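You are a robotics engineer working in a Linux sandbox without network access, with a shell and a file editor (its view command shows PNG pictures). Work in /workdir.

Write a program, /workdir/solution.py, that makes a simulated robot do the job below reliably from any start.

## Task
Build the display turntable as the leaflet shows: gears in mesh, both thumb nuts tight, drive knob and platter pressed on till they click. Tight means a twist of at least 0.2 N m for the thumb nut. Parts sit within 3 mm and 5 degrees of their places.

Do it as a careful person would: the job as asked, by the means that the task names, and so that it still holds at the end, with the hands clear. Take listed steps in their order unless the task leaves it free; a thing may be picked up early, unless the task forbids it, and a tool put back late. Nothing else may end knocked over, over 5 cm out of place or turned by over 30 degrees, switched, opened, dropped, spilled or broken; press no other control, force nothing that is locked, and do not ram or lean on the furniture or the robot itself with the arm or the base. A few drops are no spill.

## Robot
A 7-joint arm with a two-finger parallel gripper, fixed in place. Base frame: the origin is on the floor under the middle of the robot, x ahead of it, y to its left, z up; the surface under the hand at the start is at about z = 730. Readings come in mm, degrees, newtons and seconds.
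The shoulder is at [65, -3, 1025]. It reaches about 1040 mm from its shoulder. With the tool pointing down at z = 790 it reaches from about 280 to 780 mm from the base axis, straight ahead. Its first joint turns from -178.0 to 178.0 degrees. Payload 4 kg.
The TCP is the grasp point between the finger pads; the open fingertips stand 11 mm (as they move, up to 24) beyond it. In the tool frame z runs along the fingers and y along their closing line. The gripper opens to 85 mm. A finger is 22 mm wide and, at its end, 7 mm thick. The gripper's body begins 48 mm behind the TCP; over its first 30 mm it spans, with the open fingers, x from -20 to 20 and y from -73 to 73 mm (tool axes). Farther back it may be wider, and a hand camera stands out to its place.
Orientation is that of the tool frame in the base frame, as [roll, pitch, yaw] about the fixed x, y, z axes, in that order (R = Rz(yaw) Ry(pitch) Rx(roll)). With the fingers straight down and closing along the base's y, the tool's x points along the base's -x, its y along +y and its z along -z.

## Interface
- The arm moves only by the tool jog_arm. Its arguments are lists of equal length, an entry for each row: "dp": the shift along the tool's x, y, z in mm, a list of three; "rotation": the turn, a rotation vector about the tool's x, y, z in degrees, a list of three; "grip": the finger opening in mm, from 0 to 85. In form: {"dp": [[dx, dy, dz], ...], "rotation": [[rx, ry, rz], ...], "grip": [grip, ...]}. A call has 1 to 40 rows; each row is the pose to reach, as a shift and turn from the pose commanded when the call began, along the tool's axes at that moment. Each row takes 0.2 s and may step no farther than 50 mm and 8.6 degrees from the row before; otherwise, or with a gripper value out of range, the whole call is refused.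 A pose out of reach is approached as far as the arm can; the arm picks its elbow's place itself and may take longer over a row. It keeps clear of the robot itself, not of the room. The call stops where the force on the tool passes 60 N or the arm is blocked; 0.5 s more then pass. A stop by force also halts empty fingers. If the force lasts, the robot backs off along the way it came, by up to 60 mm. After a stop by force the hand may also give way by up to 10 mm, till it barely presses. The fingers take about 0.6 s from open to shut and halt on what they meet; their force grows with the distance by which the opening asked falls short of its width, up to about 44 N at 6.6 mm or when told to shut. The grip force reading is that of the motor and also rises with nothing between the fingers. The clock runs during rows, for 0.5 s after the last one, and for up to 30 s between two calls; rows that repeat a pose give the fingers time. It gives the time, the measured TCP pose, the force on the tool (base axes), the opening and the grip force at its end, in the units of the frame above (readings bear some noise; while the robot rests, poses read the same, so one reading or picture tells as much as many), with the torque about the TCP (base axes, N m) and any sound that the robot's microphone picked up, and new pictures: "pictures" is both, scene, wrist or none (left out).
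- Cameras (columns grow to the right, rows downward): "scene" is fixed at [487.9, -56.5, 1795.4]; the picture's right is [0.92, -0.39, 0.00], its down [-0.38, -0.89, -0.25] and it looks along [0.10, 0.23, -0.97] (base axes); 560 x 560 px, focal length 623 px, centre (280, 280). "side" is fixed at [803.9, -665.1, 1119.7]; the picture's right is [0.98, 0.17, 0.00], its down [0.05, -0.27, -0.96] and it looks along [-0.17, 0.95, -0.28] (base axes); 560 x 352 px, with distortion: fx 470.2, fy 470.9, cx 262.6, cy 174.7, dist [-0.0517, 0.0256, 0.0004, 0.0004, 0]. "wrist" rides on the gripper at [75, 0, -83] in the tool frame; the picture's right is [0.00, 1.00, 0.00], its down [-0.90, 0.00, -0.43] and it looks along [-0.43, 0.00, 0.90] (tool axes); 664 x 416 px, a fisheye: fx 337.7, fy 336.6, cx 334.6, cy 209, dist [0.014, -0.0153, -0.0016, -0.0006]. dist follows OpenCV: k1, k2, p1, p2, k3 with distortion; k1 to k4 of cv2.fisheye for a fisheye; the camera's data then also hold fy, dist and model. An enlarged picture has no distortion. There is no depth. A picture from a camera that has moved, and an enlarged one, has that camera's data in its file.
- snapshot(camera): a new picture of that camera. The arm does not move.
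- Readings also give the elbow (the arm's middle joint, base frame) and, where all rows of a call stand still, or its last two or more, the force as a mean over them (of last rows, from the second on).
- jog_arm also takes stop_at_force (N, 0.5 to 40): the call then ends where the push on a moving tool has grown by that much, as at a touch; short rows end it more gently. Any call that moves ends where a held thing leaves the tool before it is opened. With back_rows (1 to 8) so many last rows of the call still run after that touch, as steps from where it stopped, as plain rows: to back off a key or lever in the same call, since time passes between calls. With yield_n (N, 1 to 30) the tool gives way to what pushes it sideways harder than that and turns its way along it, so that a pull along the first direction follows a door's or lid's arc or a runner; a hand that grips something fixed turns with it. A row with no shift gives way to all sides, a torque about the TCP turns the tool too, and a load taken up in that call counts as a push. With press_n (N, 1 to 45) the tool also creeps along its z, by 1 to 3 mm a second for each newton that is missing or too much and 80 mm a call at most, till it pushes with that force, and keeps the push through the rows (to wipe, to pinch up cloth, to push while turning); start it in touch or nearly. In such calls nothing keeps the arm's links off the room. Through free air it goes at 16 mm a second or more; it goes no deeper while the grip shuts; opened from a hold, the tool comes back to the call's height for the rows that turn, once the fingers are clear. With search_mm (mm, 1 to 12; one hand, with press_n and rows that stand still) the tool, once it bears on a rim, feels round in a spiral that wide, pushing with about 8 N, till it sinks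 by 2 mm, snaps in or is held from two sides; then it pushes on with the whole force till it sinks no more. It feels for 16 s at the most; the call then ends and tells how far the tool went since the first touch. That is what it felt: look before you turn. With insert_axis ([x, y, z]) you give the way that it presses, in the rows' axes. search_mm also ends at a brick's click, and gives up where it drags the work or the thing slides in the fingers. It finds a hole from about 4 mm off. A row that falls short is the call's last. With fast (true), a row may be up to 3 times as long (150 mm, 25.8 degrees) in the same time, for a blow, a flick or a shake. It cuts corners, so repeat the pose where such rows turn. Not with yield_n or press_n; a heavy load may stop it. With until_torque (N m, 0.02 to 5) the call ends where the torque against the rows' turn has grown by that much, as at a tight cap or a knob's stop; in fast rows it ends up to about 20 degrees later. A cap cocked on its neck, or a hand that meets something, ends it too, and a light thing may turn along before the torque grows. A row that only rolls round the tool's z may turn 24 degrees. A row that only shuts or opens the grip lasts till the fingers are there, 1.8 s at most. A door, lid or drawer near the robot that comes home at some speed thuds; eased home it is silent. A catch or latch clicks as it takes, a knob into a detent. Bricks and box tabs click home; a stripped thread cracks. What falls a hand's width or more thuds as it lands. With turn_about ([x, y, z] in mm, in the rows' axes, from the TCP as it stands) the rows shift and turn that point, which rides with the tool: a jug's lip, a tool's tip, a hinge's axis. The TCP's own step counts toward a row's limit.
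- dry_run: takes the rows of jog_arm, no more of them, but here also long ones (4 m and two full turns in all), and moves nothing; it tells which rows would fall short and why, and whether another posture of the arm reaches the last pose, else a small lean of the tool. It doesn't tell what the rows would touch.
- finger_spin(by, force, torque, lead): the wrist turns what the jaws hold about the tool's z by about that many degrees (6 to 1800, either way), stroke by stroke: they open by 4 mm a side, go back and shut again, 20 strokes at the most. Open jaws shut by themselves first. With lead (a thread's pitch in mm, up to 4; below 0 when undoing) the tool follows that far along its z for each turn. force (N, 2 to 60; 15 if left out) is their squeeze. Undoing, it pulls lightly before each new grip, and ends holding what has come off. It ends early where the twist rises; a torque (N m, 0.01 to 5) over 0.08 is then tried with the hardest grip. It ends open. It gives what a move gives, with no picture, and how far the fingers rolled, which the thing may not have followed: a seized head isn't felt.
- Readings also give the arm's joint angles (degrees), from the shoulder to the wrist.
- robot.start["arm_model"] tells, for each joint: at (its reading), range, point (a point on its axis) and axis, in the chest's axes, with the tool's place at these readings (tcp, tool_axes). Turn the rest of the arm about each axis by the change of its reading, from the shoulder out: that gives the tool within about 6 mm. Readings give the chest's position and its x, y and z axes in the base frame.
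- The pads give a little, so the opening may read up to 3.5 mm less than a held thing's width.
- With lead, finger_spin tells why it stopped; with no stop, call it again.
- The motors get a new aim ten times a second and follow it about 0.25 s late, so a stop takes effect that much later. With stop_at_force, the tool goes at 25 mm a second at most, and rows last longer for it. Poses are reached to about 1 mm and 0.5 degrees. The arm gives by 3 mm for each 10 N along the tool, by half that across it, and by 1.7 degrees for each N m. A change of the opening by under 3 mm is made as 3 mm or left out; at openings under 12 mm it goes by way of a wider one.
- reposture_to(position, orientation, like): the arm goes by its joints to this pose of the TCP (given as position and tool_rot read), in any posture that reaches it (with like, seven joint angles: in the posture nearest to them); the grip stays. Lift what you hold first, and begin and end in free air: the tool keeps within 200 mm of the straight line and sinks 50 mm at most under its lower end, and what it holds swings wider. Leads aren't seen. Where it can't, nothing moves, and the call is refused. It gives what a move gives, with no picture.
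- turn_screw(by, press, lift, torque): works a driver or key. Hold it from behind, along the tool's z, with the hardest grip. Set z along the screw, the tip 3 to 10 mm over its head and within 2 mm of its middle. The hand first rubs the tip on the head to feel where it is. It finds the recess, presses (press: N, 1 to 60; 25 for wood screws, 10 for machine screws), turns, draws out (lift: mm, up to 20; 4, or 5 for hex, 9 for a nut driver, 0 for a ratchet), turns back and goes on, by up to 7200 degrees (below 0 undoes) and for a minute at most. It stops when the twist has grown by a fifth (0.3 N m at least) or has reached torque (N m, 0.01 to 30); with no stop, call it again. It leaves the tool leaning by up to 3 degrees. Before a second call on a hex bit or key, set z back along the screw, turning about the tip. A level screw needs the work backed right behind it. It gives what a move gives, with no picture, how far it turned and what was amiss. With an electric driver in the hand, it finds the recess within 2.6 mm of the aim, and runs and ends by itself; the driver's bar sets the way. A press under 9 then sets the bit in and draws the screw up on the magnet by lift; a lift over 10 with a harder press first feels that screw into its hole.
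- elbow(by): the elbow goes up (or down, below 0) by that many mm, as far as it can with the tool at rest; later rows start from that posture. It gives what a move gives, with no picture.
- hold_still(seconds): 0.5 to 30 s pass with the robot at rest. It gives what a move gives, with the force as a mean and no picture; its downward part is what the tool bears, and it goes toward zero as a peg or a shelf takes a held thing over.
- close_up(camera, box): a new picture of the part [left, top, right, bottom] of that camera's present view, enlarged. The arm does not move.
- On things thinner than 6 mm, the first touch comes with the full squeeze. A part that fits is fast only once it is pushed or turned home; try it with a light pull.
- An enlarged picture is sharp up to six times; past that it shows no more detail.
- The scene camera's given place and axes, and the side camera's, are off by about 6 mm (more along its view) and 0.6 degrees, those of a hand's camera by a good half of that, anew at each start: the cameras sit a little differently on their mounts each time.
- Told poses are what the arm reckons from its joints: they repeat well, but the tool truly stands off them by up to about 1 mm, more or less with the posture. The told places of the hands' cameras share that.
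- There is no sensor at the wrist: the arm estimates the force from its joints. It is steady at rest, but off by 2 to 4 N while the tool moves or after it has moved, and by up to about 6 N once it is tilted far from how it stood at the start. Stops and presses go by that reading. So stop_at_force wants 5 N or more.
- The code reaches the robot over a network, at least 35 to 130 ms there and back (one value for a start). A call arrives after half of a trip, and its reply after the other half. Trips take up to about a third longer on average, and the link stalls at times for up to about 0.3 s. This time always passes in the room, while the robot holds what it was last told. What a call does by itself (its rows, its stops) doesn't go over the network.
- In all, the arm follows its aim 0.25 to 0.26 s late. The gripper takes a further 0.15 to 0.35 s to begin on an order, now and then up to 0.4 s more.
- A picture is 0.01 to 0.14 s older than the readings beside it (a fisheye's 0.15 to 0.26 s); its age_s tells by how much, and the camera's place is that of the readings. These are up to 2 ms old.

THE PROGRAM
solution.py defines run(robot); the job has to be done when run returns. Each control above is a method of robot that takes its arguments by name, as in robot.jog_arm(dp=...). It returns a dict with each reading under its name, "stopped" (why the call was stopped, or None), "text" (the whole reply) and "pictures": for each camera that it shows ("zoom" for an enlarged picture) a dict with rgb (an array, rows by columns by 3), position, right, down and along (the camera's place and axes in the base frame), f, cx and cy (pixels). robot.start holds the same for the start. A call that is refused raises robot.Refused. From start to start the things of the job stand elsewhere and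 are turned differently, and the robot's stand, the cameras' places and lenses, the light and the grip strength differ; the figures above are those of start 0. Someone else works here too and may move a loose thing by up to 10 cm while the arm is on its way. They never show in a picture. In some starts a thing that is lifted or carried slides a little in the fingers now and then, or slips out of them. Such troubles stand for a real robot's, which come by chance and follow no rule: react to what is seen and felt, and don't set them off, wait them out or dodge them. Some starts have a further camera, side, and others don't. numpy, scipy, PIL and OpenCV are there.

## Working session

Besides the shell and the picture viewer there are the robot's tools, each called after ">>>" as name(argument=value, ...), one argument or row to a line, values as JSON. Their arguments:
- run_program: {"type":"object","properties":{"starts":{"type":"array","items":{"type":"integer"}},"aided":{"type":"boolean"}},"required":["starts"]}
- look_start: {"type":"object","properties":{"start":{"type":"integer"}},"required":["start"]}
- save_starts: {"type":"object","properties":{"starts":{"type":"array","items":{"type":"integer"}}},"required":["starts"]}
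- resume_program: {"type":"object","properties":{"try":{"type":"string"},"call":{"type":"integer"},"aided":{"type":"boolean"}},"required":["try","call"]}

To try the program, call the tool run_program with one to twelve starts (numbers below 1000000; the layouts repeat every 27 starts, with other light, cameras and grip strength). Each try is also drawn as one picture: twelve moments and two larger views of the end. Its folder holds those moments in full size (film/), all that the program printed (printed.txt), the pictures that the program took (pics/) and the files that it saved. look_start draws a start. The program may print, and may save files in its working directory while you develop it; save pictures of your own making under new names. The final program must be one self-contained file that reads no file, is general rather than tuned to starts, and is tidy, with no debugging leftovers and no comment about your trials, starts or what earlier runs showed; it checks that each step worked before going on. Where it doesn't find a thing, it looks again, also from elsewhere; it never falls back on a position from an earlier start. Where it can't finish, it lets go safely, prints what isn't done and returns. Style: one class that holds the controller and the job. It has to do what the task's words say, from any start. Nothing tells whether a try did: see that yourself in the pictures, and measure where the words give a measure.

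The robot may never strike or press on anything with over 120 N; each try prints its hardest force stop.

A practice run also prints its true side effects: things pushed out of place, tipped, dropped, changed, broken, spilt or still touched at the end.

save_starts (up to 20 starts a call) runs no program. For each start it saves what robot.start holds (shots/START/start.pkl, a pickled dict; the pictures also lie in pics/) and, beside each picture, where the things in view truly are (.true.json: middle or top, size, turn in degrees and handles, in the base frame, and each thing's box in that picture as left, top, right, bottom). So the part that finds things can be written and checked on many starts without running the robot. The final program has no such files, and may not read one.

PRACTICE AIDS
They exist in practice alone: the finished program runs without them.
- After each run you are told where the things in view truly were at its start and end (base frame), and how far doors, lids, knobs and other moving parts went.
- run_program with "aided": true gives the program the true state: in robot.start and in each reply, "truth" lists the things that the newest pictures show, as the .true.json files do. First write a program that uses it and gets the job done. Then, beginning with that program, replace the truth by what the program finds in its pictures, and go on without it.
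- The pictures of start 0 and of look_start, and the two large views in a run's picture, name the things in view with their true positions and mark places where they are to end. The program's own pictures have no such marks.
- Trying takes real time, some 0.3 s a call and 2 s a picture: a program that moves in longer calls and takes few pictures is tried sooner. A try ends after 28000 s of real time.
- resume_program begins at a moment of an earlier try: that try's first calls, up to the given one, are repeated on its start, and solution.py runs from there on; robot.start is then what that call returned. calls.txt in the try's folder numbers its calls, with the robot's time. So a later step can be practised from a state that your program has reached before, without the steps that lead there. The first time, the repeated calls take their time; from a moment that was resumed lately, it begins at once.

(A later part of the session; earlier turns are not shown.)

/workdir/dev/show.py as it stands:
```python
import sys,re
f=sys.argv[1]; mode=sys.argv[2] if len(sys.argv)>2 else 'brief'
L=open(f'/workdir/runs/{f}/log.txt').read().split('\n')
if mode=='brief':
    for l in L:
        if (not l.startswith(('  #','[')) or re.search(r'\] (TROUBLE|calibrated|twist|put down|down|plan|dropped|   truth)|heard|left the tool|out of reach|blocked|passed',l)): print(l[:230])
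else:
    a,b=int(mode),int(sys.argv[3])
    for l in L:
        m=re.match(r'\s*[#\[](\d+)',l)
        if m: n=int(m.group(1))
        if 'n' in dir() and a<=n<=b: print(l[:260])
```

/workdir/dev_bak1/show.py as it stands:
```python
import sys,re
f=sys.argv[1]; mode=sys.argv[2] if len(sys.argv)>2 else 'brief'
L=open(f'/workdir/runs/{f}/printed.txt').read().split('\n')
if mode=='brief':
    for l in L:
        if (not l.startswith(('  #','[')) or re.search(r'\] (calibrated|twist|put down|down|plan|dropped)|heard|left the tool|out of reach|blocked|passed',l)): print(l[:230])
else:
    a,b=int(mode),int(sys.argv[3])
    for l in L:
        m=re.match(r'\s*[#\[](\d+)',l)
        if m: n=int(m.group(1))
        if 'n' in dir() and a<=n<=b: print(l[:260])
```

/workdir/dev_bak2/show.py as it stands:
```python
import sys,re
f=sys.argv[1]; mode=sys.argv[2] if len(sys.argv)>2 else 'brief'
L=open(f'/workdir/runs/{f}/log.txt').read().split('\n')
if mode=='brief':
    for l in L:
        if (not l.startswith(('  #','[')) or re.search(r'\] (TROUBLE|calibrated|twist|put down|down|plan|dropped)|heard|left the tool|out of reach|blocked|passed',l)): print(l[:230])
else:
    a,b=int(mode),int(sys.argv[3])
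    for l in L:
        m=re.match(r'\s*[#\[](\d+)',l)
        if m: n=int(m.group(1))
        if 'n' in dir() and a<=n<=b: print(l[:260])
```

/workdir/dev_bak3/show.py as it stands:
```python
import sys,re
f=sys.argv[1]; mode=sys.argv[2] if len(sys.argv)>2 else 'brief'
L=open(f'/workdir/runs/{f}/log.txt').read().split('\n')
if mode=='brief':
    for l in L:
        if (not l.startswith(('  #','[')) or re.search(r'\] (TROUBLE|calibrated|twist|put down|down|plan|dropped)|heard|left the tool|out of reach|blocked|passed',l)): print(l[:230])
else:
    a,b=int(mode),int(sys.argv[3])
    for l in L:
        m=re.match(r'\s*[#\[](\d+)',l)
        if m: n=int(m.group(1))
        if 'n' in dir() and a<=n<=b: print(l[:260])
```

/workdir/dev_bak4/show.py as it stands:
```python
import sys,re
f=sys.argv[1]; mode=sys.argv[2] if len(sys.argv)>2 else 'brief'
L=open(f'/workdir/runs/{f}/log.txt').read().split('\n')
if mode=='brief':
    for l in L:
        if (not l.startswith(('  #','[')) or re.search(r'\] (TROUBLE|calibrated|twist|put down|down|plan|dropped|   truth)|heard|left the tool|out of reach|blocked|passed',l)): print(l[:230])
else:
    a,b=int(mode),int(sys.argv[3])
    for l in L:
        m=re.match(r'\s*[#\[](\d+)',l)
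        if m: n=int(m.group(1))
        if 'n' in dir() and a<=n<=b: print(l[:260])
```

>>> run_program(
  starts=[7,8,9,10],
  aided=true,
)

```text
start 7: the program ran to its end; ended at 1204 s after 490 calls; force stops 0; side effects: none; picture: runs/031_start7/film.png
truly, at the start (base frame, mm): turntable base middle [592.0, 338.0, 760.0], turned -43.0 degrees; red gear middle [491.0, 489.0, 754.0], turned 17.0 degrees; yellow gear middle [305.0, 471.0, 742.0], turned 28.0 degrees; white gear middle [467.0, 680.0, 754.0], turned -173.0 degrees; bridge bar middle [483.0, 324.0, 736.0], turned 136.0 degrees; spacer middle [302.0, 394.0, 743.0], turned -24.0 degrees; spacer middle [344.0, 407.0, 743.0], turned 155.0 degrees; model mount middle [632.0, 159.0, 765.0], turned 22.0 degrees; thumb nut middle [667.0, 97.0, 738.0], turned 99.0 degrees; thumb nut middle [648.0, 31.0, 738.0], turned -36.0 degrees; drive knob middle [471.0, 226.0, 742.0], turned -163.0 degrees; platter middle [788.0, 124.0, 743.0], turned -43.0 degrees; yellow lead middle [191.0, 623.0, 732.0]
truly, at the end (base frame, mm): turntable base middle [592.0, 338.0, 760.0], turned -43.0 degrees; red gear middle [550.0, 377.0, 768.0], turned -86.0 degrees; yellow gear middle [576.0, 353.0, 756.0], turned -21.0 degrees; white gear middle [613.0, 318.0, 768.0], turned 174.0 degrees; bridge bar middle [591.0, 338.0, 771.0], turned -43.0 degrees; spacer middle [516.0, 408.0, 755.0], turned -65.0 degrees; spacer middle [667.0, 269.0, 755.0], turned 148.0 degrees; model mount middle [613.0, 318.0, 817.0], turned 44.0 degrees; thumb nut middle [667.0, 268.0, 782.0], turned 84.0 degrees; thumb nut middle [516.0, 408.0, 782.0], turned 151.0 degrees; drive knob middle [550.0, 377.0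, 788.0], turned 155.0 degrees; platter middle [613.0, 318.0, 789.0], turned -13.0 degrees; leaflet middle [703.0, 483.0, 865.0], turned -45.0 degrees
the thumb nut has slipped out of the fingers; trying again
the thumb nut has slipped out of the fingers; trying again
the drive knob has slipped out of the fingers; trying again
the platter has slipped out of the fingers; trying again
the platter is not to be made out in the fingers; trying again
the model mount has slipped out of the fingers; trying again
The turntable is built.

start 8: the program ran to its end; ended at 1344 s after 543 calls; force stops 0; side effects: none; picture: runs/031_start8/film.png
truly, at the start (base frame, mm): turntable base middle [534.0, 401.0, 760.0], turned -43.0 degrees; red gear middle [434.0, 756.0, 754.0], turned 96.0 degrees; yellow gear middle [266.0, 390.0, 742.0], turned 48.0 degrees; white gear middle [366.0, 551.0, 754.0], turned 135.0 degrees; bridge bar middle [402.0, 367.0, 736.0], turned 121.0 degrees; spacer middle [278.0, 578.0, 743.0], turned -32.0 degrees; spacer middle [239.0, 463.0, 743.0], turned 63.0 degrees; model mount middle [737.0, 264.0, 765.0], turned 54.0 degrees; thumb nut middle [811.0, 389.0, 738.0], turned 177.0 degrees; thumb nut middle [533.0, 213.0, 738.0], turned 33.0 degrees; drive knob middle [648.0, 253.0, 742.0], turned 150.0 degrees; platter middle [709.0, 77.0, 743.0], turned 147.0 degrees; leaflet middle [618.0, 564.0, 865.0], turned -47.0 degrees
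truly, at the end (base frame, mm): turntable base middle [533.0, 401.0, 760.0], turned -43.0 degrees; red gear middle [491.0, 440.0, 768.0], turned 25.0 degrees; yellow gear middle [518.0, 416.0, 756.0], turned -35.0 degrees; white gear middle [555.0, 382.0, 768.0], turned 124.0 degrees; bridge bar middle [533.0, 402.0, 771.0], turned -43.0 degrees; spacer middle [609.0, 332.0, 755.0], turned 126.0 degrees; spacer middle [458.0, 471.0, 755.0], turned -4.0 degrees; model mount middle [555.0, 382.0, 817.0], turned 86.0 degrees; thumb nut middle [609.0, 331.0, 782.0], turned 180.0 degrees; thumb nut middle [458.0, 471.0, 782.0], turned 44.0 degrees; drive knob middle [491.0, 440.0, 788.0], turned -152.0 degrees; platter middle [555.0, 382.0, 789.0], turned -177.0 degrees; leaflet middle [618.0, 564.0, 865.0], turned -47.0 degrees
the spacer has slipped out of the fingers; trying again
the thumb nut has slipped out of the fingers; trying again
the thumb nut has slipped out of the fingers; trying again
the drive knob has slipped out of the fingers; trying again
the platter has slipped out of the fingers; trying again
the model mount has slipped out of the fingers; trying again
The turntable is built.

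start 9: the program ran to its end; ended at 4133 s after 1016 calls; force stops 0; side effects: none; picture: runs/031_start9/film.png
truly, at the start (base frame, mm): turntable base middle [616.0, 44.0, 760.0], turned -89.0 degrees; red gear middle [646.0, 374.0, 754.0], turned 159.0 degrees; yellow gear middle [640.0, 272.0, 742.0], turned 116.0 degrees; white gear middle [502.0, 261.0, 754.0], turned -60.0 degrees; bridge bar middle [500.0, 54.0, 736.0], turned 101.0 degrees; spacer middle [461.0, 339.0, 743.0], turned 21.0 degrees; spacer middle [572.0, 388.0, 743.0], turned -104.0 degrees; model mount middle [762.0, -290.0, 765.0], turned 66.0 degrees; thumb nut middle [706.0, -223.0, 738.0], turned 49.0 degrees; thumb nut middle [662.0, -298.0, 738.0], turned 56.0 degrees; drive knob middle [488.0, -235.0, 742.0], turned -153.0 degrees; platter middle [607.0, -181.0, 743.0], turned -103.0 degrees; leaflet middle [789.0, 45.0, 865.0], turned -90.0 degrees
truly, at the end (base frame, mm): turntable base middle [616.0, 44.0, 760.0], turned -89.0 degrees; red gear middle [616.0, 101.0, 768.0], turned 59.0 degrees; yellow gear middle [616.0, 66.0, 756.0], turned 102.0 degrees; white gear middle [616.0, 15.0, 768.0], turned -89.0 degrees; bridge bar middle [616.0, 44.0, 771.0], turned -89.0 degrees; spacer middle [615.0, 147.0, 755.0], turned -64.0 degrees; spacer middle [617.0, -58.0, 755.0], turned -139.0 degrees; model mount middle [616.0, 15.0, 817.0], turned 90.0 degrees; thumb nut middle [615.0, 147.0, 782.0], turned 89.0 degrees; thumb nut middle [617.0, -59.0, 782.0], turned -174.0 degrees; drive knob middle [616.0, 101.0, 788.0], turned -68.0 degrees; platter middle [616.0, 15.0, 789.0], turned -83.0 degrees; leaflet middle [789.0, 45.0, 865.0], turned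 -90.0 degrees
the thumb nut has slipped out of the fingers; trying again
there is no way to get at the thumb nut; trying again
there is no way to get at the thumb nut; trying again
the fingers have not closed on the thumb nut; trying again
the thumb nut is not to be made out in the fingers; trying again
the thumb nut has slipped out of the fingers; trying again
the drive knob has slipped out of the fingers; trying again
the platter has slipped out of the fingers; trying again
the model mount has slipped out of the fingers; trying again
The turntable is built.

start 10: the program ran to its end; ended at 1457 s after 581 calls; force stops 0; side effects: none; picture: runs/031_start10/film.png
truly, at the start (base frame, mm): turntable base middle [540.0, 268.0, 760.0], turned 135.0 degrees; red gear middle [434.0, 621.0, 754.0], turned -60.0 degrees; yellow gear middle [391.0, 209.0, 742.0], turned -151.0 degrees; white gear middle [359.0, 390.0, 754.0], turned 73.0 degrees; bridge bar middle [492.0, 205.0, 736.0], turned -44.0 degrees; spacer middle [253.0, 313.0, 741.0], turned 171.0 degrees; spacer middle [375.0, 573.0, 743.0], turned -16.0 degrees; model mount middle [727.0, 17.0, 765.0], turned -40.0 degrees; thumb nut middle [642.0, -31.0, 738.0], turned 97.0 degrees; thumb nut middle [650.0, 89.0, 738.0], turned -81.0 degrees; drive knob middle [613.0, 34.0, 742.0], turned 72.0 degrees; platter middle [762.0, 129.0, 743.0], turned -48.0 degrees; leaflet middle [636.0, 420.0, 865.0], turned -46.0 degrees
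truly, at the end (base frame, mm): turntable base middle [540.0, 268.0, 760.0], turned 135.0 degrees; red gear middle [580.0, 227.0, 768.0], turned -92.0 degrees; yellow gear middle [555.0, 253.0, 756.0], turned -132.0 degrees; white gear middle [520.0, 288.0, 768.0], turned 64.0 degrees; bridge bar middle [540.0, 268.0, 771.0], turned 134.0 degrees; spacer middle [612.0, 195.0, 755.0], turned 112.0 degrees; spacer middle [468.0, 342.0, 755.0], turned 69.0 degrees; model mount middle [519.0, 289.0, 817.0], turned 61.0 degrees; thumb nut middle [468.0, 341.0, 782.0], turned 101.0 degrees; thumb nut middle [612.0, 195.0, 782.0], turned -71.0 degrees; drive knob middle [580.0, 227.0, 788.0], turned 9.0 degrees; platter middle [520.0, 288.0, 789.0], turned -14.0 degrees; leaflet middle [636.0, 420.0, 865.0], turned -46.0 degrees
the fingers have met something at the bridge bar; trying again
the bridge bar has slipped out of the fingers; trying again
the thumb nut has slipped out of the fingers; trying again
the thumb nut has slipped out of the fingers; trying again
the thumb nut has slipped out of the fingers; trying again
the drive knob has slipped out of the fingers; trying again
the platter has slipped out of the fingers; trying again
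the model mount has slipped out of the fingers; trying again
The turntable is built.
```

```bash
cd /workdir; python3 dev/show.py 031_start9 | sed -n '/dropped thumb/,$p' | cut -c1-200 | head -120
```

```text
[183] dropped thumb nut (560.46 147.77 811.53 | yaw -33.46 tip 0.08 0.34) 28
[185]    truth thumb nut [706.0, -223.0, 738.0] tilt 0 on base [269.0, 86.0, 5.0]
[185]    truth thumb nut [557.0, 157.0, 744.0] tilt 90 on base [-113.0, -58.0, 11.0]
[186] TROUBLE the thumb nut has slipped out of the fingers
[293] plan thumb nut (706.19 -222.75 732.83 | yaw -90.12 tip 0.00 0.00) (706.19 -222.75 759.52 | yaw -64.01 tip -0.00 -0.00) 0 15.32 42
[296]    truth thumb nut [706.0, -223.0, 738.0] tilt 0 on base [269.0, 86.0, 5.0]
[309] down (-103.16 -0.21 51.67 | yaw 64.03 tip 0.30 0.10)
[324] twist 0.39 43.86
[327] plan thumb nut (646.95 518.45 747.07 | yaw 2.01 tip -2.53 54.68) (641.74 523.99 768.19 | yaw 89.06 tip -14.25 -3.29) 76 14.68 42
[360] TROUBLE there is no way to get at the thumb nut
[404] TROUBLE there is no way to get at the thumb nut
[427] plan thumb nut (647.72 479.49 740.55 | yaw -178.23 tip -1.76 56.04) (647.74 478.82 760.37 | yaw 91.80 tip 1.00 -31.94) 112 7.09 42
[445] plan thumb nut (648.36 491.65 739.53 | yaw 176.38 tip -3.59 -56.24) (647.21 473.74 756.84 | yaw 86.35 tip -3.01 -47.18) -24 15.64 42
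  #450 elbow by=300 -> [645.3, 442.4, 840.6] F[-1.2, -5.4, 0.3] Tz0.03 w41.7 q[11, 62, -14, 71, -63, 45, 117] t1839.2 ['out of reach, approached as far as the arm can: row 1']
  #462 elbow by=300 -> [588.9, 527.1, 834.6] F[-1.4, -2.4, -1.5] Tz-0.01 w41.7 q[57, 63, 24, 46, -13, 59, -61] t1914.6 ['out of reach, approached as far as the arm can: row 1']
[468] plan thumb nut (647.86 479.64 740.25 | yaw -177.99 tip -4.43 55.81) (647.94 478.70 760.27 | yaw 94.54 tip 2.55 -32.15) 112 6.02 42
[498] plan thumb nut (647.59 479.43 740.99 | yaw -176.07 tip -0.97 55.64) (647.58 479.92 760.44 | yaw 91.00 tip 0.52 -30.17) 108 6.79 42
[507] TROUBLE the fingers have not closed on the thumb nut
[512] plan thumb nut (648.23 479.27 741.99 | yaw -177.97 tip 0.15 56.42) (642.35 483.87 765.12 | yaw 86.25 tip -14.38 4.33) 76 13.97 42
[531] plan thumb nut (663.60 487.96 741.55 | yaw 172.52 tip -8.72 -55.67) (660.75 469.74 756.81 | yaw 81.10 tip -7.31 -46.68) -24 11.23 42
  #536 elbow by=300 -> [655.5, 438.0, 839.9] F[-2.3, -5.6, -0.3] Tz0.02 w42.1 q[16, 60, -4, 75, -76, 45, 121] t2267.8 ['out of reach, approached as far as the arm can: row 1']
  #544 elbow by=300 -> [627.8, 458.3, 907.7] F[0.0, -3.7, -0.2] Tz-0.02 w42.1 q[43, 60, 17, 36, -16, 76, 5] t2304.8 ['out of reach, approached as far as the arm can: row 1']
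  #549 elbow by=300 -> [588.4, 527.3, 827.6] F[-0.5, -3.7, -0.6] Tz-0.05 w42.1 q[57, 63, 24, 47, -13, 58, -61] t2335.0 ['out of reach, approached as far as the arm can: row 1']
  #620 elbow by=300 -> [326.5, 264.2, 819.6] F[-0.7, -2.2, -0.7] Tz0.01 w42.1 q[63, 28, 14, 122, 6, 28, -78] t2740.8 ['out of reach, approached as far as the arm can: row 1']
  #666 elbow by=300 -> [636.4, -18.5, 910.3] F[-0.3, -1.4, -0.3] Tz-0.19 w42.5 q[12, 40, 17, 75, -3, 62, -65] t3011.5 ['out of reach, approached as far as the arm can: row 1']
[755] plan thumb nut (563.20 157.45 745.43 | yaw -97.85 tip 56.77 -7.69) (550.05 164.88 766.13 | yaw 3.84 tip -33.97 16.39) -52 11.55 42
[758]    truth thumb nut [615.0, 148.0, 782.0] tilt 0 on base [-103.0, -0.0, 49.0]
[758]    truth thumb nut [557.0, 157.0, 744.0] tilt 90 on base [-113.0, -58.0, 11.0]
[764] TROUBLE the thumb nut is not to be made out in the fingers
[767] put down (628.36 244.38 743.56 | yaw -126.33 tip 46.17 -33.93)
[770] plan thumb nut (628.36 244.38 743.56 | yaw -126.33 tip 46.17 -33.93) (613.05 255.63 757.15 | yaw -36.31 tip -37.42 27.50) -36 18.61 42
[773]    truth thumb nut [624.0, 248.0, 744.0] tilt 90 on base [-203.0, 10.0, 11.0]
  #779 elbow by=300 -> [589.3, 272.8, 841.7] F[-0.5, -2.8, 0.6] Tz-0.03 w24.2 q[64, 55, 21, 88, 51, 50, -127] t3520.3 ['out of reach, approached as far as the arm can: row 1']
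[781] put down (599.31 272.52 738.93 | yaw 6.92 tip -0.40 0.15)
[784] plan thumb nut (599.31 272.52 732.69 | yaw 6.92 tip 0.00 0.00) (599.31 272.52 759.39 | yaw 26.82 tip -0.00 -0.00) 0 39.41 42
[787]    truth thumb nut [600.0, 272.0, 738.0] tilt 0 on base [-227.0, -13.0, 5.0]
[793] dropped thumb nut (578.09 80.70 812.41 | yaw -8.28 tip -0.33 -0.37) 9
[795]    truth thumb nut [615.0, 148.0, 782.0] tilt 0 on base [-103.0, -0.0, 49.0]
[795]    truth thumb nut [581.0, 108.0, 750.0] tilt 0 on base [-64.0, -35.0, 17.0]
[796] TROUBLE the thumb nut has slipped out of the fingers
[810] plan thumb nut (580.65 108.59 744.74 | yaw -90.00 tip -0.52 -0.54) (580.40 108.34 771.43 | yaw 11.79 tip -0.52 -0.54) 0 3.69 35
  #811 elbow by=300 -> [564.9, 60.5, 846.8] F[-1.4, -1.3, -1.2] Tz-0.08 w85.0 q[-10, 39, -17, 94, 2, 45, 67] t3610.3 ['out of reach, approached as far as the arm can: row 1']
[814]    truth thumb nut [615.0, 148.0, 782.0] tilt 0 on base [-103.0, -0.0, 49.0]
[814]    truth thumb nut [581.0, 108.0, 750.0] tilt 0 on base [-64.0, -35.0, 17.0]
[827] down (102.89 0.22 51.73 | yaw -11.44 tip 0.33 -0.22)
[842] twist 0.39 43.70
  #844 elbow by=300 -> [617.5, -58.1, 834.1] F[-0.6, -1.5, -0.6] Tz-0.02 w36.7 q[-3, 45, 6, 79, -5, 56, -147] t3839.5 ['out of reach, approached as far as the arm can: row 1']
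[846] plan drive knob (488.05 -234.53 732.54 | yaw -90.00 tip 0.00 0.00) (488.05 -234.53 758.84 | yaw -28.71 tip -0.00 -0.00) 0 40.52 52
[849]    truth drive knob [488.0, -235.0, 742.0] tilt 0 on base [279.0, -131.0, 9.0]
[855] dropped drive knob (567.70 106.65 811.74 | yaw -104.00 tip 0.06 0.21) 18
[857]    truth drive knob [548.0, 103.0, 750.0] tilt 84 on base [-59.0, -67.0, 17.0]
[858] TROUBLE the drive knob has slipped out of the fingers
  #864 elbow by=300 -> [599.9, 75.2, 891.0] F[-2.8, -1.9, 1.2] Tz-0.09 w85.0 q[0, 41, -14, 78, 10, 62, 46] t3876.7 ['out of reach, approached as far as the arm can: row 1']
[871] plan drive knob (556.00 98.13 749.78 | yaw -127.30 tip -47.38 31.61) (542.83 101.81 767.15 | yaw -39.47 tip -20.75 -2.69) -68 12.33 52
[874]    truth drive knob [548.0, 103.0, 750.0] tilt 84 on base [-59.0, -67.0, 17.0]
[881] put down (622.84 251.95 738.40 | yaw 9.53 tip 8.25 -18.62)
[884] plan drive knob (622.84 251.95 732.69 | yaw 9.53 tip 0.00 0.00) (622.84 251.95 759.00 | yaw 24.12 tip -0.00 -0.00) 0 32.58 52
[887]    truth drive knob [624.0, 253.0, 742.0] tilt 0 on base [-208.0, 11.0, 9.0]
[900] down (-56.81 0.25 47.14 | yaw 15.44 tip -0.00 -0.00)
  #904 jog_arm dp=4 grip=0.00 -> [615.5, 101.5, 803.9] F[-3.9, -2.7, 19.5] Tz-0.01 w35.5 q[22, 49, 22, 80, -20, 55, -55] t3971.5 ['heard: snap']
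[910] plan platter (607.27 -179.64 732.82 | yaw -90.00 tip 0.00 0.00) (607.27 -179.64 765.14 | yaw -18.16 tip -0.00 -0.00) 0 44.89 40
[913]    truth platter [607.0, -181.0, 743.0] tilt 0 on base [225.0, -12.0, 10.0]
[919] dropped platter (590.28 -131.52 813.52 | yaw -85.00 tip -0.19 0.05) 1
[921]    truth platter [601.0, -173.0, 743.0] tilt 0 on base [217.0, -18.0, 10.0]
[922] TROUBLE the platter has slipped out of the fingers
[930] plan platter (601.24 -172.31 732.26 | yaw -90.00 tip 0.00 0.00) (601.24 -172.31 764.58 | yaw -17.65 tip -0.00 -0.00) 0 44.32 40
[933]    truth platter [601.0, -173.0, 743.0] tilt 0 on base [217.0, -18.0, 10.0]
[946] down (29.04 -0.19 47.53 | yaw 17.83 tip -0.20 -0.00)
  #953 jog_arm dp=4 grip=0.00 -> [617.5, 16.3, 807.8] F[-4.9, -2.4, 24.8] Tz-0.07 w23.8 q[5, 47, 5, 82, -4, 51, 3] t4040.7 ['heard: snap']
[959] plan model mount (762.44 -288.92 732.56 | yaw -90.00 tip 0.00 0.00) (766.80 -290.71 759.61 | yaw -22.35 tip -11.02 4.53) 12 38.53 48
[963]    truth model mount [762.0, -290.0, 765.0] tilt 0 on base [337.0, 142.0, 32.0]
[970] put down (650.13 -226.89 732.88 | yaw -88.49 tip -0.48 -1.08)
[973] plan model mount (650.13 -226.89 732.69 | yaw -88.49 tip 0.00 -0.00) (650.13 -226.89 760.41 | yaw -21.02 tip -0.00 -0.00) 0 38.93 48
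[976]    truth model mount [650.0, -227.0, 765.0] tilt 0 on base [273.0, 30.0, 32.0]
  #982 jog_arm dp=8 grip=48 -> [609.4, -114.1, 846.8] F[0.1, -2.3, 1.4] Tz-0.13 w48.0 q[-10, 45, 4, 78, -3, 58, 4] t4086.0 ['heard: thud']
[982] dropped model mount (609.06 -113.52 818.51 | yaw -78.09 tip -0.04 -0.20) 5
[984]    truth model mount [624.0, -151.0, 765.0] tilt 0 on base [196.0, 5.0, 32.0]
[985] TROUBLE the model mount has slipped out of the fingers
[993] plan model mount (623.67 -150.05 732.45 | yaw -90.00 tip 0.00 0.00) (623.67 -150.05 760.16 | yaw -14.90 tip -0.00 -0.00) 0 22.55 48
[996]    truth model mount [624.0, -151.0, 765.0] tilt 0 on base [196.0, 5.0, 32.0]
[1009] down (29.43 -0.08 51.99 | yaw 14.69 tip 0.00 0.10)
```

```bash
cd /workdir; for s in 7 8 10; do echo == $s; python3 dev/show.py 031_start$s | grep -E "dropped|truth|TROUBLE|put down|plan " | sed -n '/dropped thumb/,$p' | cut -c1-180; done
```

```text
== 7
[192] dropped thumb nut (478.90 367.46 810.83 | yaw -0.43 tip -0.08 0.21) 22
[194]    truth thumb nut [667.0, 97.0, 738.0] tilt 0 on base [219.0, -128.0, 6.0]
[194]    truth thumb nut [442.0, 377.0, 738.0] tilt 180 on base [-136.0, -73.0, 6.0]
[195] TROUBLE the thumb nut has slipped out of the fingers
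[203] plan thumb nut (442.37 377.30 745.16 | yaw -44.53 tip 0.00 0.00) (430.34 380.62 756.22 | yaw -15.39 tip -45.80 12.61) -124 14.82 42
[206]    truth thumb nut [442.0, 377.0, 738.0] tilt 180 on base [-136.0, -73.0, 6.0]
[214] put down (410.76 478.54 745.38 | yaw 23.40 tip -22.59 52.65)
[217] plan thumb nut (410.76 478.54 745.38 | yaw 23.40 tip -22.59 52.65) (417.58 462.64 757.90 | yaw 113.22 tip 17.33 -40.39) -40 15.04 42
[220]    truth thumb nut [410.0, 471.0, 744.0] tilt 90 on base [-224.0, -26.0, 12.0]
[228] put down (412.16 473.64 739.97 | yaw -37.44 tip -0.08 -0.20)
[231] plan thumb nut (412.16 473.64 732.17 | yaw -37.44 tip 0.00 -0.00) (412.16 473.64 758.87 | yaw 53.36 tip -0.00 -0.00) 0 39.41 42
[234]    truth thumb nut [412.0, 473.0, 738.0] tilt 0 on base [-223.0, -23.0, 6.0]
[265] plan thumb nut (667.68 97.81 732.17 | yaw -44.53 tip 0.00 0.00) (667.68 97.81 758.87 | yaw -5.87 tip -0.00 -0.00) 0 18.76 42
[268]    truth thumb nut [667.0, 97.0, 738.0] tilt 0 on base [219.0, -128.0, 6.0]
[274] dropped thumb nut (630.56 230.53 811.30 | yaw 8.77 tip -0.07 -0.07) 6
[276]    truth thumb nut [636.0, 204.0, 738.0] tilt 0 on base [124.0, -70.0, 6.0]
[276]    truth thumb nut [516.0, 408.0, 782.0] tilt 0 on base [-102.0, -1.0, 50.0]
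[277] TROUBLE the thumb nut has slipped out of the fingers
[285] plan thumb nut (636.91 204.30 732.18 | yaw -44.53 tip 0.00 0.00) (636.91 204.30 758.88 | yaw 64.49 tip -0.00 -0.00) 0 16.06 42
[288]    truth thumb nut [636.0, 204.0, 738.0] tilt 0 on base [124.0, -70.0, 6.0]
[319] plan drive knob (471.38 227.01 732.25 | yaw -44.53 tip 0.00 0.00) (471.38 227.01 758.56 | yaw 28.88 tip -0.00 -0.00) 0 40.76 52
[322]    truth drive knob [471.0, 226.0, 742.0] tilt 0 on base [-13.0, -165.0, 10.0]
[328] dropped drive knob (483.64 309.65 811.72 | yaw -59.23 tip 0.27 0.17) 3
[330]    truth drive knob [477.0, 279.0, 742.0] tilt 0 on base [-44.0, -121.0, 10.0]
[331] TROUBLE the drive knob has slipped out of the fingers
[339] plan drive knob (477.11 279.79 732.06 | yaw -44.53 tip 0.00 0.00) (477.11 279.79 758.36 | yaw 33.84 tip -0.00 -0.00) 0 40.57 52
[342]    truth drive knob [477.0, 279.0, 742.0] tilt 0 on base [-44.0, -121.0, 10.0]
[365] plan platter (788.74 124.58 732.04 | yaw -44.53 tip 0.00 0.00) (788.11 124.47 764.21 | yaw 9.69 tip -7.86 -1.34) 8 43.25 40
[368]    truth platter [788.0, 124.0, 743.0] tilt 0 on base [290.0, -26.0, 11.0]
[375] put down (733.58 158.30 732.48 | yaw -41.34 tip -0.12 0.07)
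[378] plan platter (733.58 158.30 732.17 | yaw -41.34 tip 0.00 -0.00) (733.58 158.30 764.49 | yaw 13.22 tip -0.00 -0.00) 0 44.76 40
[381]    truth platter [733.0, 158.0, 743.0] tilt 0 on base [226.0, -38.0, 11.0]
[387] dropped platter (562.95 263.37 811.85 | yaw -7.04 tip -0.14 -0.01) 11
[389]    truth platter [578.0, 263.0, 756.0] tilt 14 on base [41.0, -66.0, 24.0]
[390] TROUBLE the platter has slipped out of the fingers
[404] plan platter (579.40 265.93 745.39 | yaw -42.49 tip -6.65 -12.43) (575.65 258.92 776.72 | yaw 56.08 tip -6.65 -12.43) 0 15.76 40
[407]    truth platter [578.0, 263.0, 756.0] tilt 14 on base [41.0, -66.0, 24.0]
[412] TROUBLE the platter is not to be made out in the fingers
[415] put down (430.35 491.85 732.44 | yaw -45.91 tip -0.12 -0.09)
[418] plan platter (430.35 491.85 732.17 | yaw -45.91 tip 0.00 -0.00) (430.35 491.85 764.49 | yaw 53.02 tip -0.00 -0.00) 0 41.65 40
[421]    truth platter [430.0, 491.0, 743.0] tilt 0 on base [-222.0, 2.0, 11.0]
[447] plan model mount (633.01 159.83 732.19 | yaw -44.53 tip 0.00 0.00) (633.01 159.83 759.91 | yaw 15.58 tip -0.00 -0.00) 0 34.92 48
[450]    truth model mount [632.0, 159.0, 765.0] tilt 0 on base [151.0, -106.0, 33.0]
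[456] dropped model mount (596.93 233.86 817.43 | yaw -24.43 tip -0.14 0.02) 3
[458]    truth model mount [607.0, 209.0, 765.0] tilt 0 on base [99.0, -86.0, 33.0]
[459] TROUBLE the model mount has slipped out of the fingers
[467] plan model mount (608.08 209.82 732.02 | yaw -44.53 tip 0.00 0.00) (608.08 209.82 759.73 | yaw 50.94 tip -0.00 -0.00) 0 16.90 48
[470]    truth model mount [607.0, 209.0, 765.0] tilt 0 on base [99.0, -86.0, 33.0]
== 8
[248] dropped thumb nut (468.13 337.44 811.53 | yaw -32.10 tip 0.00 -0.00) 6
[250]    truth thumb nut [811.0, 389.0, 738.0] tilt 0 on base [212.0, 180.0, 6.0]
[250]    truth thumb nut [479.0, 316.0, 738.0] tilt 0 on base [18.0, -100.0, 6.0]
[251] TROUBLE the thumb nut has slipped out of the fingers
[259] plan thumb nut (479.15 315.72 732.20 | yaw -45.00 tip 0.00 0.00) (479.15 315.72 758.90 | yaw 37.00 tip -0.00 -0.00) 0 39.29 42
[263]    truth thumb nut [479.0, 316.0, 738.0] tilt 0 on base [18.0, -100.0, 6.0]
[294] plan thumb nut (810.57 388.86 732.07 | yaw -45.00 tip 0.00 0.00) (808.69 382.95 759.52 | yaw 72.39 tip -10.19 -32.10) 36 11.75 42
[297]    truth thumb nut [811.0, 389.0, 738.0] tilt 0 on base [212.0, 179.0, 6.0]
[304] put down (691.77 190.47 732.07 | yaw -70.84 tip -0.01 -0.13)
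[307] plan thumb nut (691.77 190.47 732.00 | yaw -70.84 tip 0.00 -0.00) (691.77 190.47 758.70 | yaw 16.79 tip -0.00 -0.00) 0 26.02 42
[311]    truth thumb nut [692.0, 190.0, 738.0] tilt 0 on base [260.0, -48.0, 6.0]
[317] dropped thumb nut (572.08 290.53 811.52 | yaw -40.34 tip 0.01 -0.14) 7
[319]    truth thumb nut [599.0, 255.0, 738.0] tilt 0 on base [147.0, -63.0, 6.0]
[319]    truth thumb nut [458.0, 471.0, 782.0] tilt 0 on base [-103.0, -0.0, 50.0]
[320] TROUBLE the thumb nut has slipped out of the fingers
[328] plan thumb nut (598.93 255.45 731.92 | yaw -45.00 tip 0.00 0.00) (598.93 255.45 758.62 | yaw 70.37 tip -0.00 -0.00) 0 17.20 42
[331]    truth thumb nut [599.0, 255.0, 738.0] tilt 0 on base [147.0, -63.0, 6.0]
[362] plan drive knob (700.72 287.02 731.79 | yaw -45.01 tip 1.69 0.23) (701.50 287.12 758.09 | yaw -20.87 tip 1.69 0.23) 0 19.56 52
[365]    truth drive knob [702.0, 287.0, 742.0] tilt 0 on base [201.0, 31.0, 10.0]
[371] dropped drive knob (436.29 437.30 811.04 | yaw -22.11 tip -0.40 0.08) 15
[373]    truth drive knob [444.0, 383.0, 742.0] tilt 180 on base [-53.0, -74.0, 10.0]
[374] TROUBLE the drive knob has slipped out of the fingers
[382] plan drive knob (443.58 382.46 751.95 | yaw -45.00 tip 0.00 0.00) (443.06 381.94 759.12 | yaw 44.92 tip -16.50 -16.46) -156 12.19 52
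[385]    truth drive knob [444.0, 383.0, 742.0] tilt 180 on base [-53.0, -74.0, 10.0]
[392] put down (308.75 568.69 755.14 | yaw 64.84 tip -51.85 24.35)
[395] plan drive knob (308.75 568.69 755.14 | yaw 64.84 tip -51.85 24.35) (325.82 560.68 763.74 | yaw 154.85 tip 38.19 -17.93) -44 13.92 52
[398]    truth drive knob [315.0, 566.0, 750.0] tilt 84 on base [-272.0, -27.0, 18.0]
[406] put down (372.83 544.28 737.16 | yaw 60.31 tip -0.32 -0.57)
[409] plan drive knob (372.83 544.28 732.00 | yaw 60.31 tip 0.00 0.00) (372.83 544.28 758.31 | yaw 60.12 tip -0.00 -0.00) 0 38.31 52
[412]    truth drive knob [373.0, 544.0, 742.0] tilt 0 on base [-215.0, -4.0, 10.0]
[437] plan platter (708.64 76.69 731.71 | yaw -44.97 tip 1.47 -1.47) (709.48 75.86 764.01 | yaw 6.79 tip 1.47 -1.47) 0 43.21 40
[440]    truth platter [709.0, 77.0, 743.0] tilt 2 on base [349.0, -119.0, 11.0]
[446] dropped platter (546.85 273.50 812.18 | yaw -12.95 tip 0.41 -0.36) 13
[448]    truth platter [563.0, 257.0, 750.0] tilt 7 on base [120.0, -86.0, 18.0]
[449] TROUBLE the platter has slipped out of the fingers
[457] plan platter (563.66 258.05 739.02 | yaw -44.96 tip -5.46 -6.18) (560.58 254.56 771.01 | yaw 41.86 tip -5.46 -6.18) 0 30.03 40
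[460]    truth platter [563.0, 257.0, 750.0] tilt 7 on base [120.0, -86.0, 18.0]
[487] plan model mount (737.10 264.09 731.78 | yaw -45.00 tip 0.00 0.00) (741.62 265.86 758.33 | yaw 21.31 tip -7.43 -2.90) 8 38.74 48
[490]    truth model mount [737.0, 264.0, 765.0] tilt 0 on base [243.0, 38.0, 33.0]
[497] put down (656.88 190.40 732.17 | yaw -48.23 tip -0.06 0.19)
[500] plan model mount (656.88 190.40 732.00 | yaw -48.23 tip 0.00 -0.00) (656.88 190.40 759.72 | yaw 17.70 tip -0.00 -0.00) 0 41.36 48
[503]    truth model mount [657.0, 191.0, 765.0] tilt 0 on base [233.0, -70.0, 33.0]
[509] dropped model mount (610.18 240.64 815.57 | yaw -38.63 tip -0.04 -0.13) 2
[511]    truth model mount [632.0, 216.0, 765.0] tilt 0 on base [198.0, -69.0, 33.0]
[512] TROUBLE the model mount has slipped out of the fingers
[520] plan model mount (632.53 215.43 731.83 | yaw -45.00 tip 0.00 0.00) (632.53 215.43 759.55 | yaw 20.63 tip -0.00 -0.00) 0 41.19 48
[523]    truth model mount [632.0, 216.0, 765.0] tilt 0 on base [198.0, -69.0, 33.0]
== 10
[223] dropped thumb nut (574.21 157.64 810.83 | yaw 3.30 tip -0.28 0.00) 14
[225]    truth thumb nut [555.0, 127.0, 738.0] tilt 180 on base [-110.0, 90.0, 6.0]
[225]    truth thumb nut [650.0, 89.0, 738.0] tilt 0 on base [-204.0, 49.0, 6.0]
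[226] TROUBLE the thumb nut has slipped out of the fingers
[234] plan thumb nut (554.67 126.72 745.15 | yaw -45.00 tip 0.00 0.00) (554.53 114.24 756.22 | yaw 89.36 tip -0.53 -47.50) -124 14.81 42
[237]    truth thumb nut [555.0, 127.0, 738.0] tilt 180 on base [-110.0, 90.0, 6.0]
[244] put down (554.27 82.06 745.26 | yaw -140.11 tip 36.82 -43.90)
[247] plan thumb nut (554.27 82.06 745.26 | yaw -140.11 tip 36.82 -43.90) (543.84 94.49 758.29 | yaw -50.01 tip -26.53 31.63) -44 25.90 42
[250]    truth thumb nut [547.0, 85.0, 744.0] tilt 90 on base [-134.0, 125.0, 12.0]
[258] put down (657.30 -19.44 739.62 | yaw -107.72 tip -3.03 6.10)
[261] plan thumb nut (650.02 89.96 732.16 | yaw -45.00 tip 0.00 0.00) (650.02 89.96 758.86 | yaw 8.66 tip -0.00 -0.00) 0 21.63 42
[264]    truth thumb nut [650.0, 89.0, 738.0] tilt 0 on base [-204.0, 49.0, 6.0]
[296] plan thumb nut (657.30 -19.44 732.17 | yaw -107.72 tip 0.00 -0.00) (657.30 -19.44 758.87 | yaw -1.87 tip -0.00 -0.00) 0 25.09 42
[299]    truth thumb nut [657.0, -19.0, 738.0] tilt 0 on base [-285.0, 120.0, 6.0]
[305] dropped thumb nut (428.31 302.44 810.95 | yaw -60.72 tip 0.14 0.14) 20
[307]    truth thumb nut [444.0, 280.0, 738.0] tilt 0 on base [77.0, 59.0, 6.0]
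[307]    truth thumb nut [612.0, 195.0, 782.0] tilt 0 on base [-102.0, 0.0, 50.0]
[308] TROUBLE the thumb nut has slipped out of the fingers
[316] plan thumb nut (444.10 280.27 732.35 | yaw -45.00 tip 0.00 0.00) (440.13 275.36 759.12 | yaw 51.12 tip 5.01 6.21) -8 8.59 42
[319]    truth thumb nut [444.0, 280.0, 738.0] tilt 0 on base [77.0, 59.0, 6.0]
[326] put down (356.51 492.83 731.98 | yaw -37.25 tip -0.44 0.03)
[329] plan thumb nut (356.51 492.83 732.17 | yaw -37.25 tip 0.00 -0.00) (356.51 492.83 758.87 | yaw 58.97 tip -0.00 -0.00) 0 39.41 42
[332]    truth thumb nut [357.0, 493.0, 738.0] tilt 0 on base [289.0, -30.0, 6.0]
[336] TROUBLE the thumb nut has slipped out of the fingers
[344] plan thumb nut (372.87 520.18 745.25 | yaw -45.00 tip 0.00 0.00) (360.39 520.40 756.31 | yaw -1.02 tip -47.49 0.85) -124 14.91 42
[347]    truth thumb nut [373.0, 520.0, 738.0] tilt 180 on base [296.0, -61.0, 6.0]
[354] put down (335.95 479.11 744.96 | yaw 29.22 tip 28.24 -49.85)
[357] plan thumb nut (335.95 479.11 744.96 | yaw 29.22 tip 28.24 -49.85) (344.86 463.38 756.86 | yaw 119.53 tip 22.76 -40.18) -36 16.34 42
[360]    truth thumb nut [337.0, 474.0, 744.0] tilt 90 on base [289.0, -3.0, 12.0]
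[368] put down (338.31 474.56 738.72 | yaw -16.71 tip -0.15 0.05)
[371] plan thumb nut (338.31 474.56 732.17 | yaw -16.71 tip 0.00 -0.00) (338.31 474.56 758.87 | yaw 59.61 tip -0.00 -0.00) 0 39.41 42
[374]    truth thumb nut [339.0, 474.0, 738.0] tilt 0 on base [288.0, -4.0, 6.0]
[406] plan drive knob (613.38 35.19 732.01 | yaw -45.00 tip 0.00 0.00) (613.38 35.19 758.31 | yaw 3.63 tip -0.00 -0.00) 0 40.52 52
[409]    truth drive knob [613.0, 34.0, 742.0] tilt 0 on base [-217.0, 114.0, 10.0]
[415] dropped drive knob (526.26 228.58 810.61 | yaw -48.30 tip 0.30 0.20) 10
[417]    truth drive knob [514.0, 198.0, 750.0] tilt 84 on base [-31.0, 68.0, 18.0]
[418] TROUBLE the drive knob has slipped out of the fingers
[429] plan drive knob (521.00 205.16 748.75 | yaw -40.20 tip -37.55 -42.85) (511.45 194.26 761.66 | yaw 48.77 tip -15.32 -17.48) -60 10.26 52
[432]    truth drive knob [514.0, 198.0, 750.0] tilt 84 on base [-31.0, 68.0, 18.0]
[439] put down (606.14 64.19 737.64 | yaw -133.62 tip -12.44 16.36)
[442] plan drive knob (606.14 64.19 732.17 | yaw -133.62 tip 0.00 -0.00) (606.14 64.19 758.47 | yaw 6.69 tip -0.00 -0.00) 0 40.68 52
[445]    truth drive knob [606.0, 64.0, 742.0] tilt 0 on base [-191.0, 98.0, 10.0]
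[469] plan platter (762.36 130.03 731.91 | yaw -45.00 tip 0.00 0.00) (762.36 130.03 764.23 | yaw 10.48 tip -0.00 -0.00) 0 40.27 40
[472]    truth platter [762.0, 129.0, 743.0] tilt 0 on base [-255.0, -59.0, 11.0]
[478] dropped platter (466.20 235.72 811.20 | yaw -10.30 tip 0.07 0.07) 19
[480]    truth platter [471.0, 241.0, 756.0] tilt 14 on base [30.0, 68.0, 24.0]
[481] TROUBLE the platter has slipped out of the fingers
[495] plan platter (472.79 243.34 745.49 | yaw 135.90 tip -10.17 -9.90) (467.05 237.76 776.80 | yaw 45.12 tip -10.17 -9.90) 0 19.99 40
[498]    truth platter [471.0, 241.0, 756.0] tilt 14 on base [30.0, 68.0, 24.0]
[505] put down (673.71 103.36 731.62 | yaw 100.57 tip 0.14 -0.61)
[508] plan platter (673.71 103.36 732.17 | yaw 100.57 tip 0.00 0.00) (673.71 103.36 764.49 | yaw 9.55 tip -0.00 -0.00) 0 40.04 40
[512]    truth platter [674.0, 104.0, 743.0] tilt 0 on base [-211.0, 21.0, 11.0]
[537] plan model mount (727.37 16.95 732.18 | yaw -45.00 tip 0.00 0.00) (727.37 16.95 759.90 | yaw 1.45 tip -0.00 -0.00) 0 41.38 48
[541]    truth model mount [727.0, 17.0, 765.0] tilt 0 on base [-310.0, 45.0, 33.0]
[547] dropped model mount (597.77 138.79 817.17 | yaw -22.20 tip -0.00 -0.00) 8
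[549]    truth model mount [620.0, 118.0, 765.0] tilt 0 on base [-163.0, 50.0, 33.0]
[550] TROUBLE the model mount has slipped out of the fingers
[558] plan model mount (620.43 118.30 732.07 | yaw -45.00 tip 0.00 0.00) (620.43 118.30 759.78 | yaw -33.09 tip -0.00 -0.00) 0 18.16 48
[561]    truth model mount [620.0, 118.0, 765.0] tilt 0 on base [-163.0, 50.0, 33.0]
```

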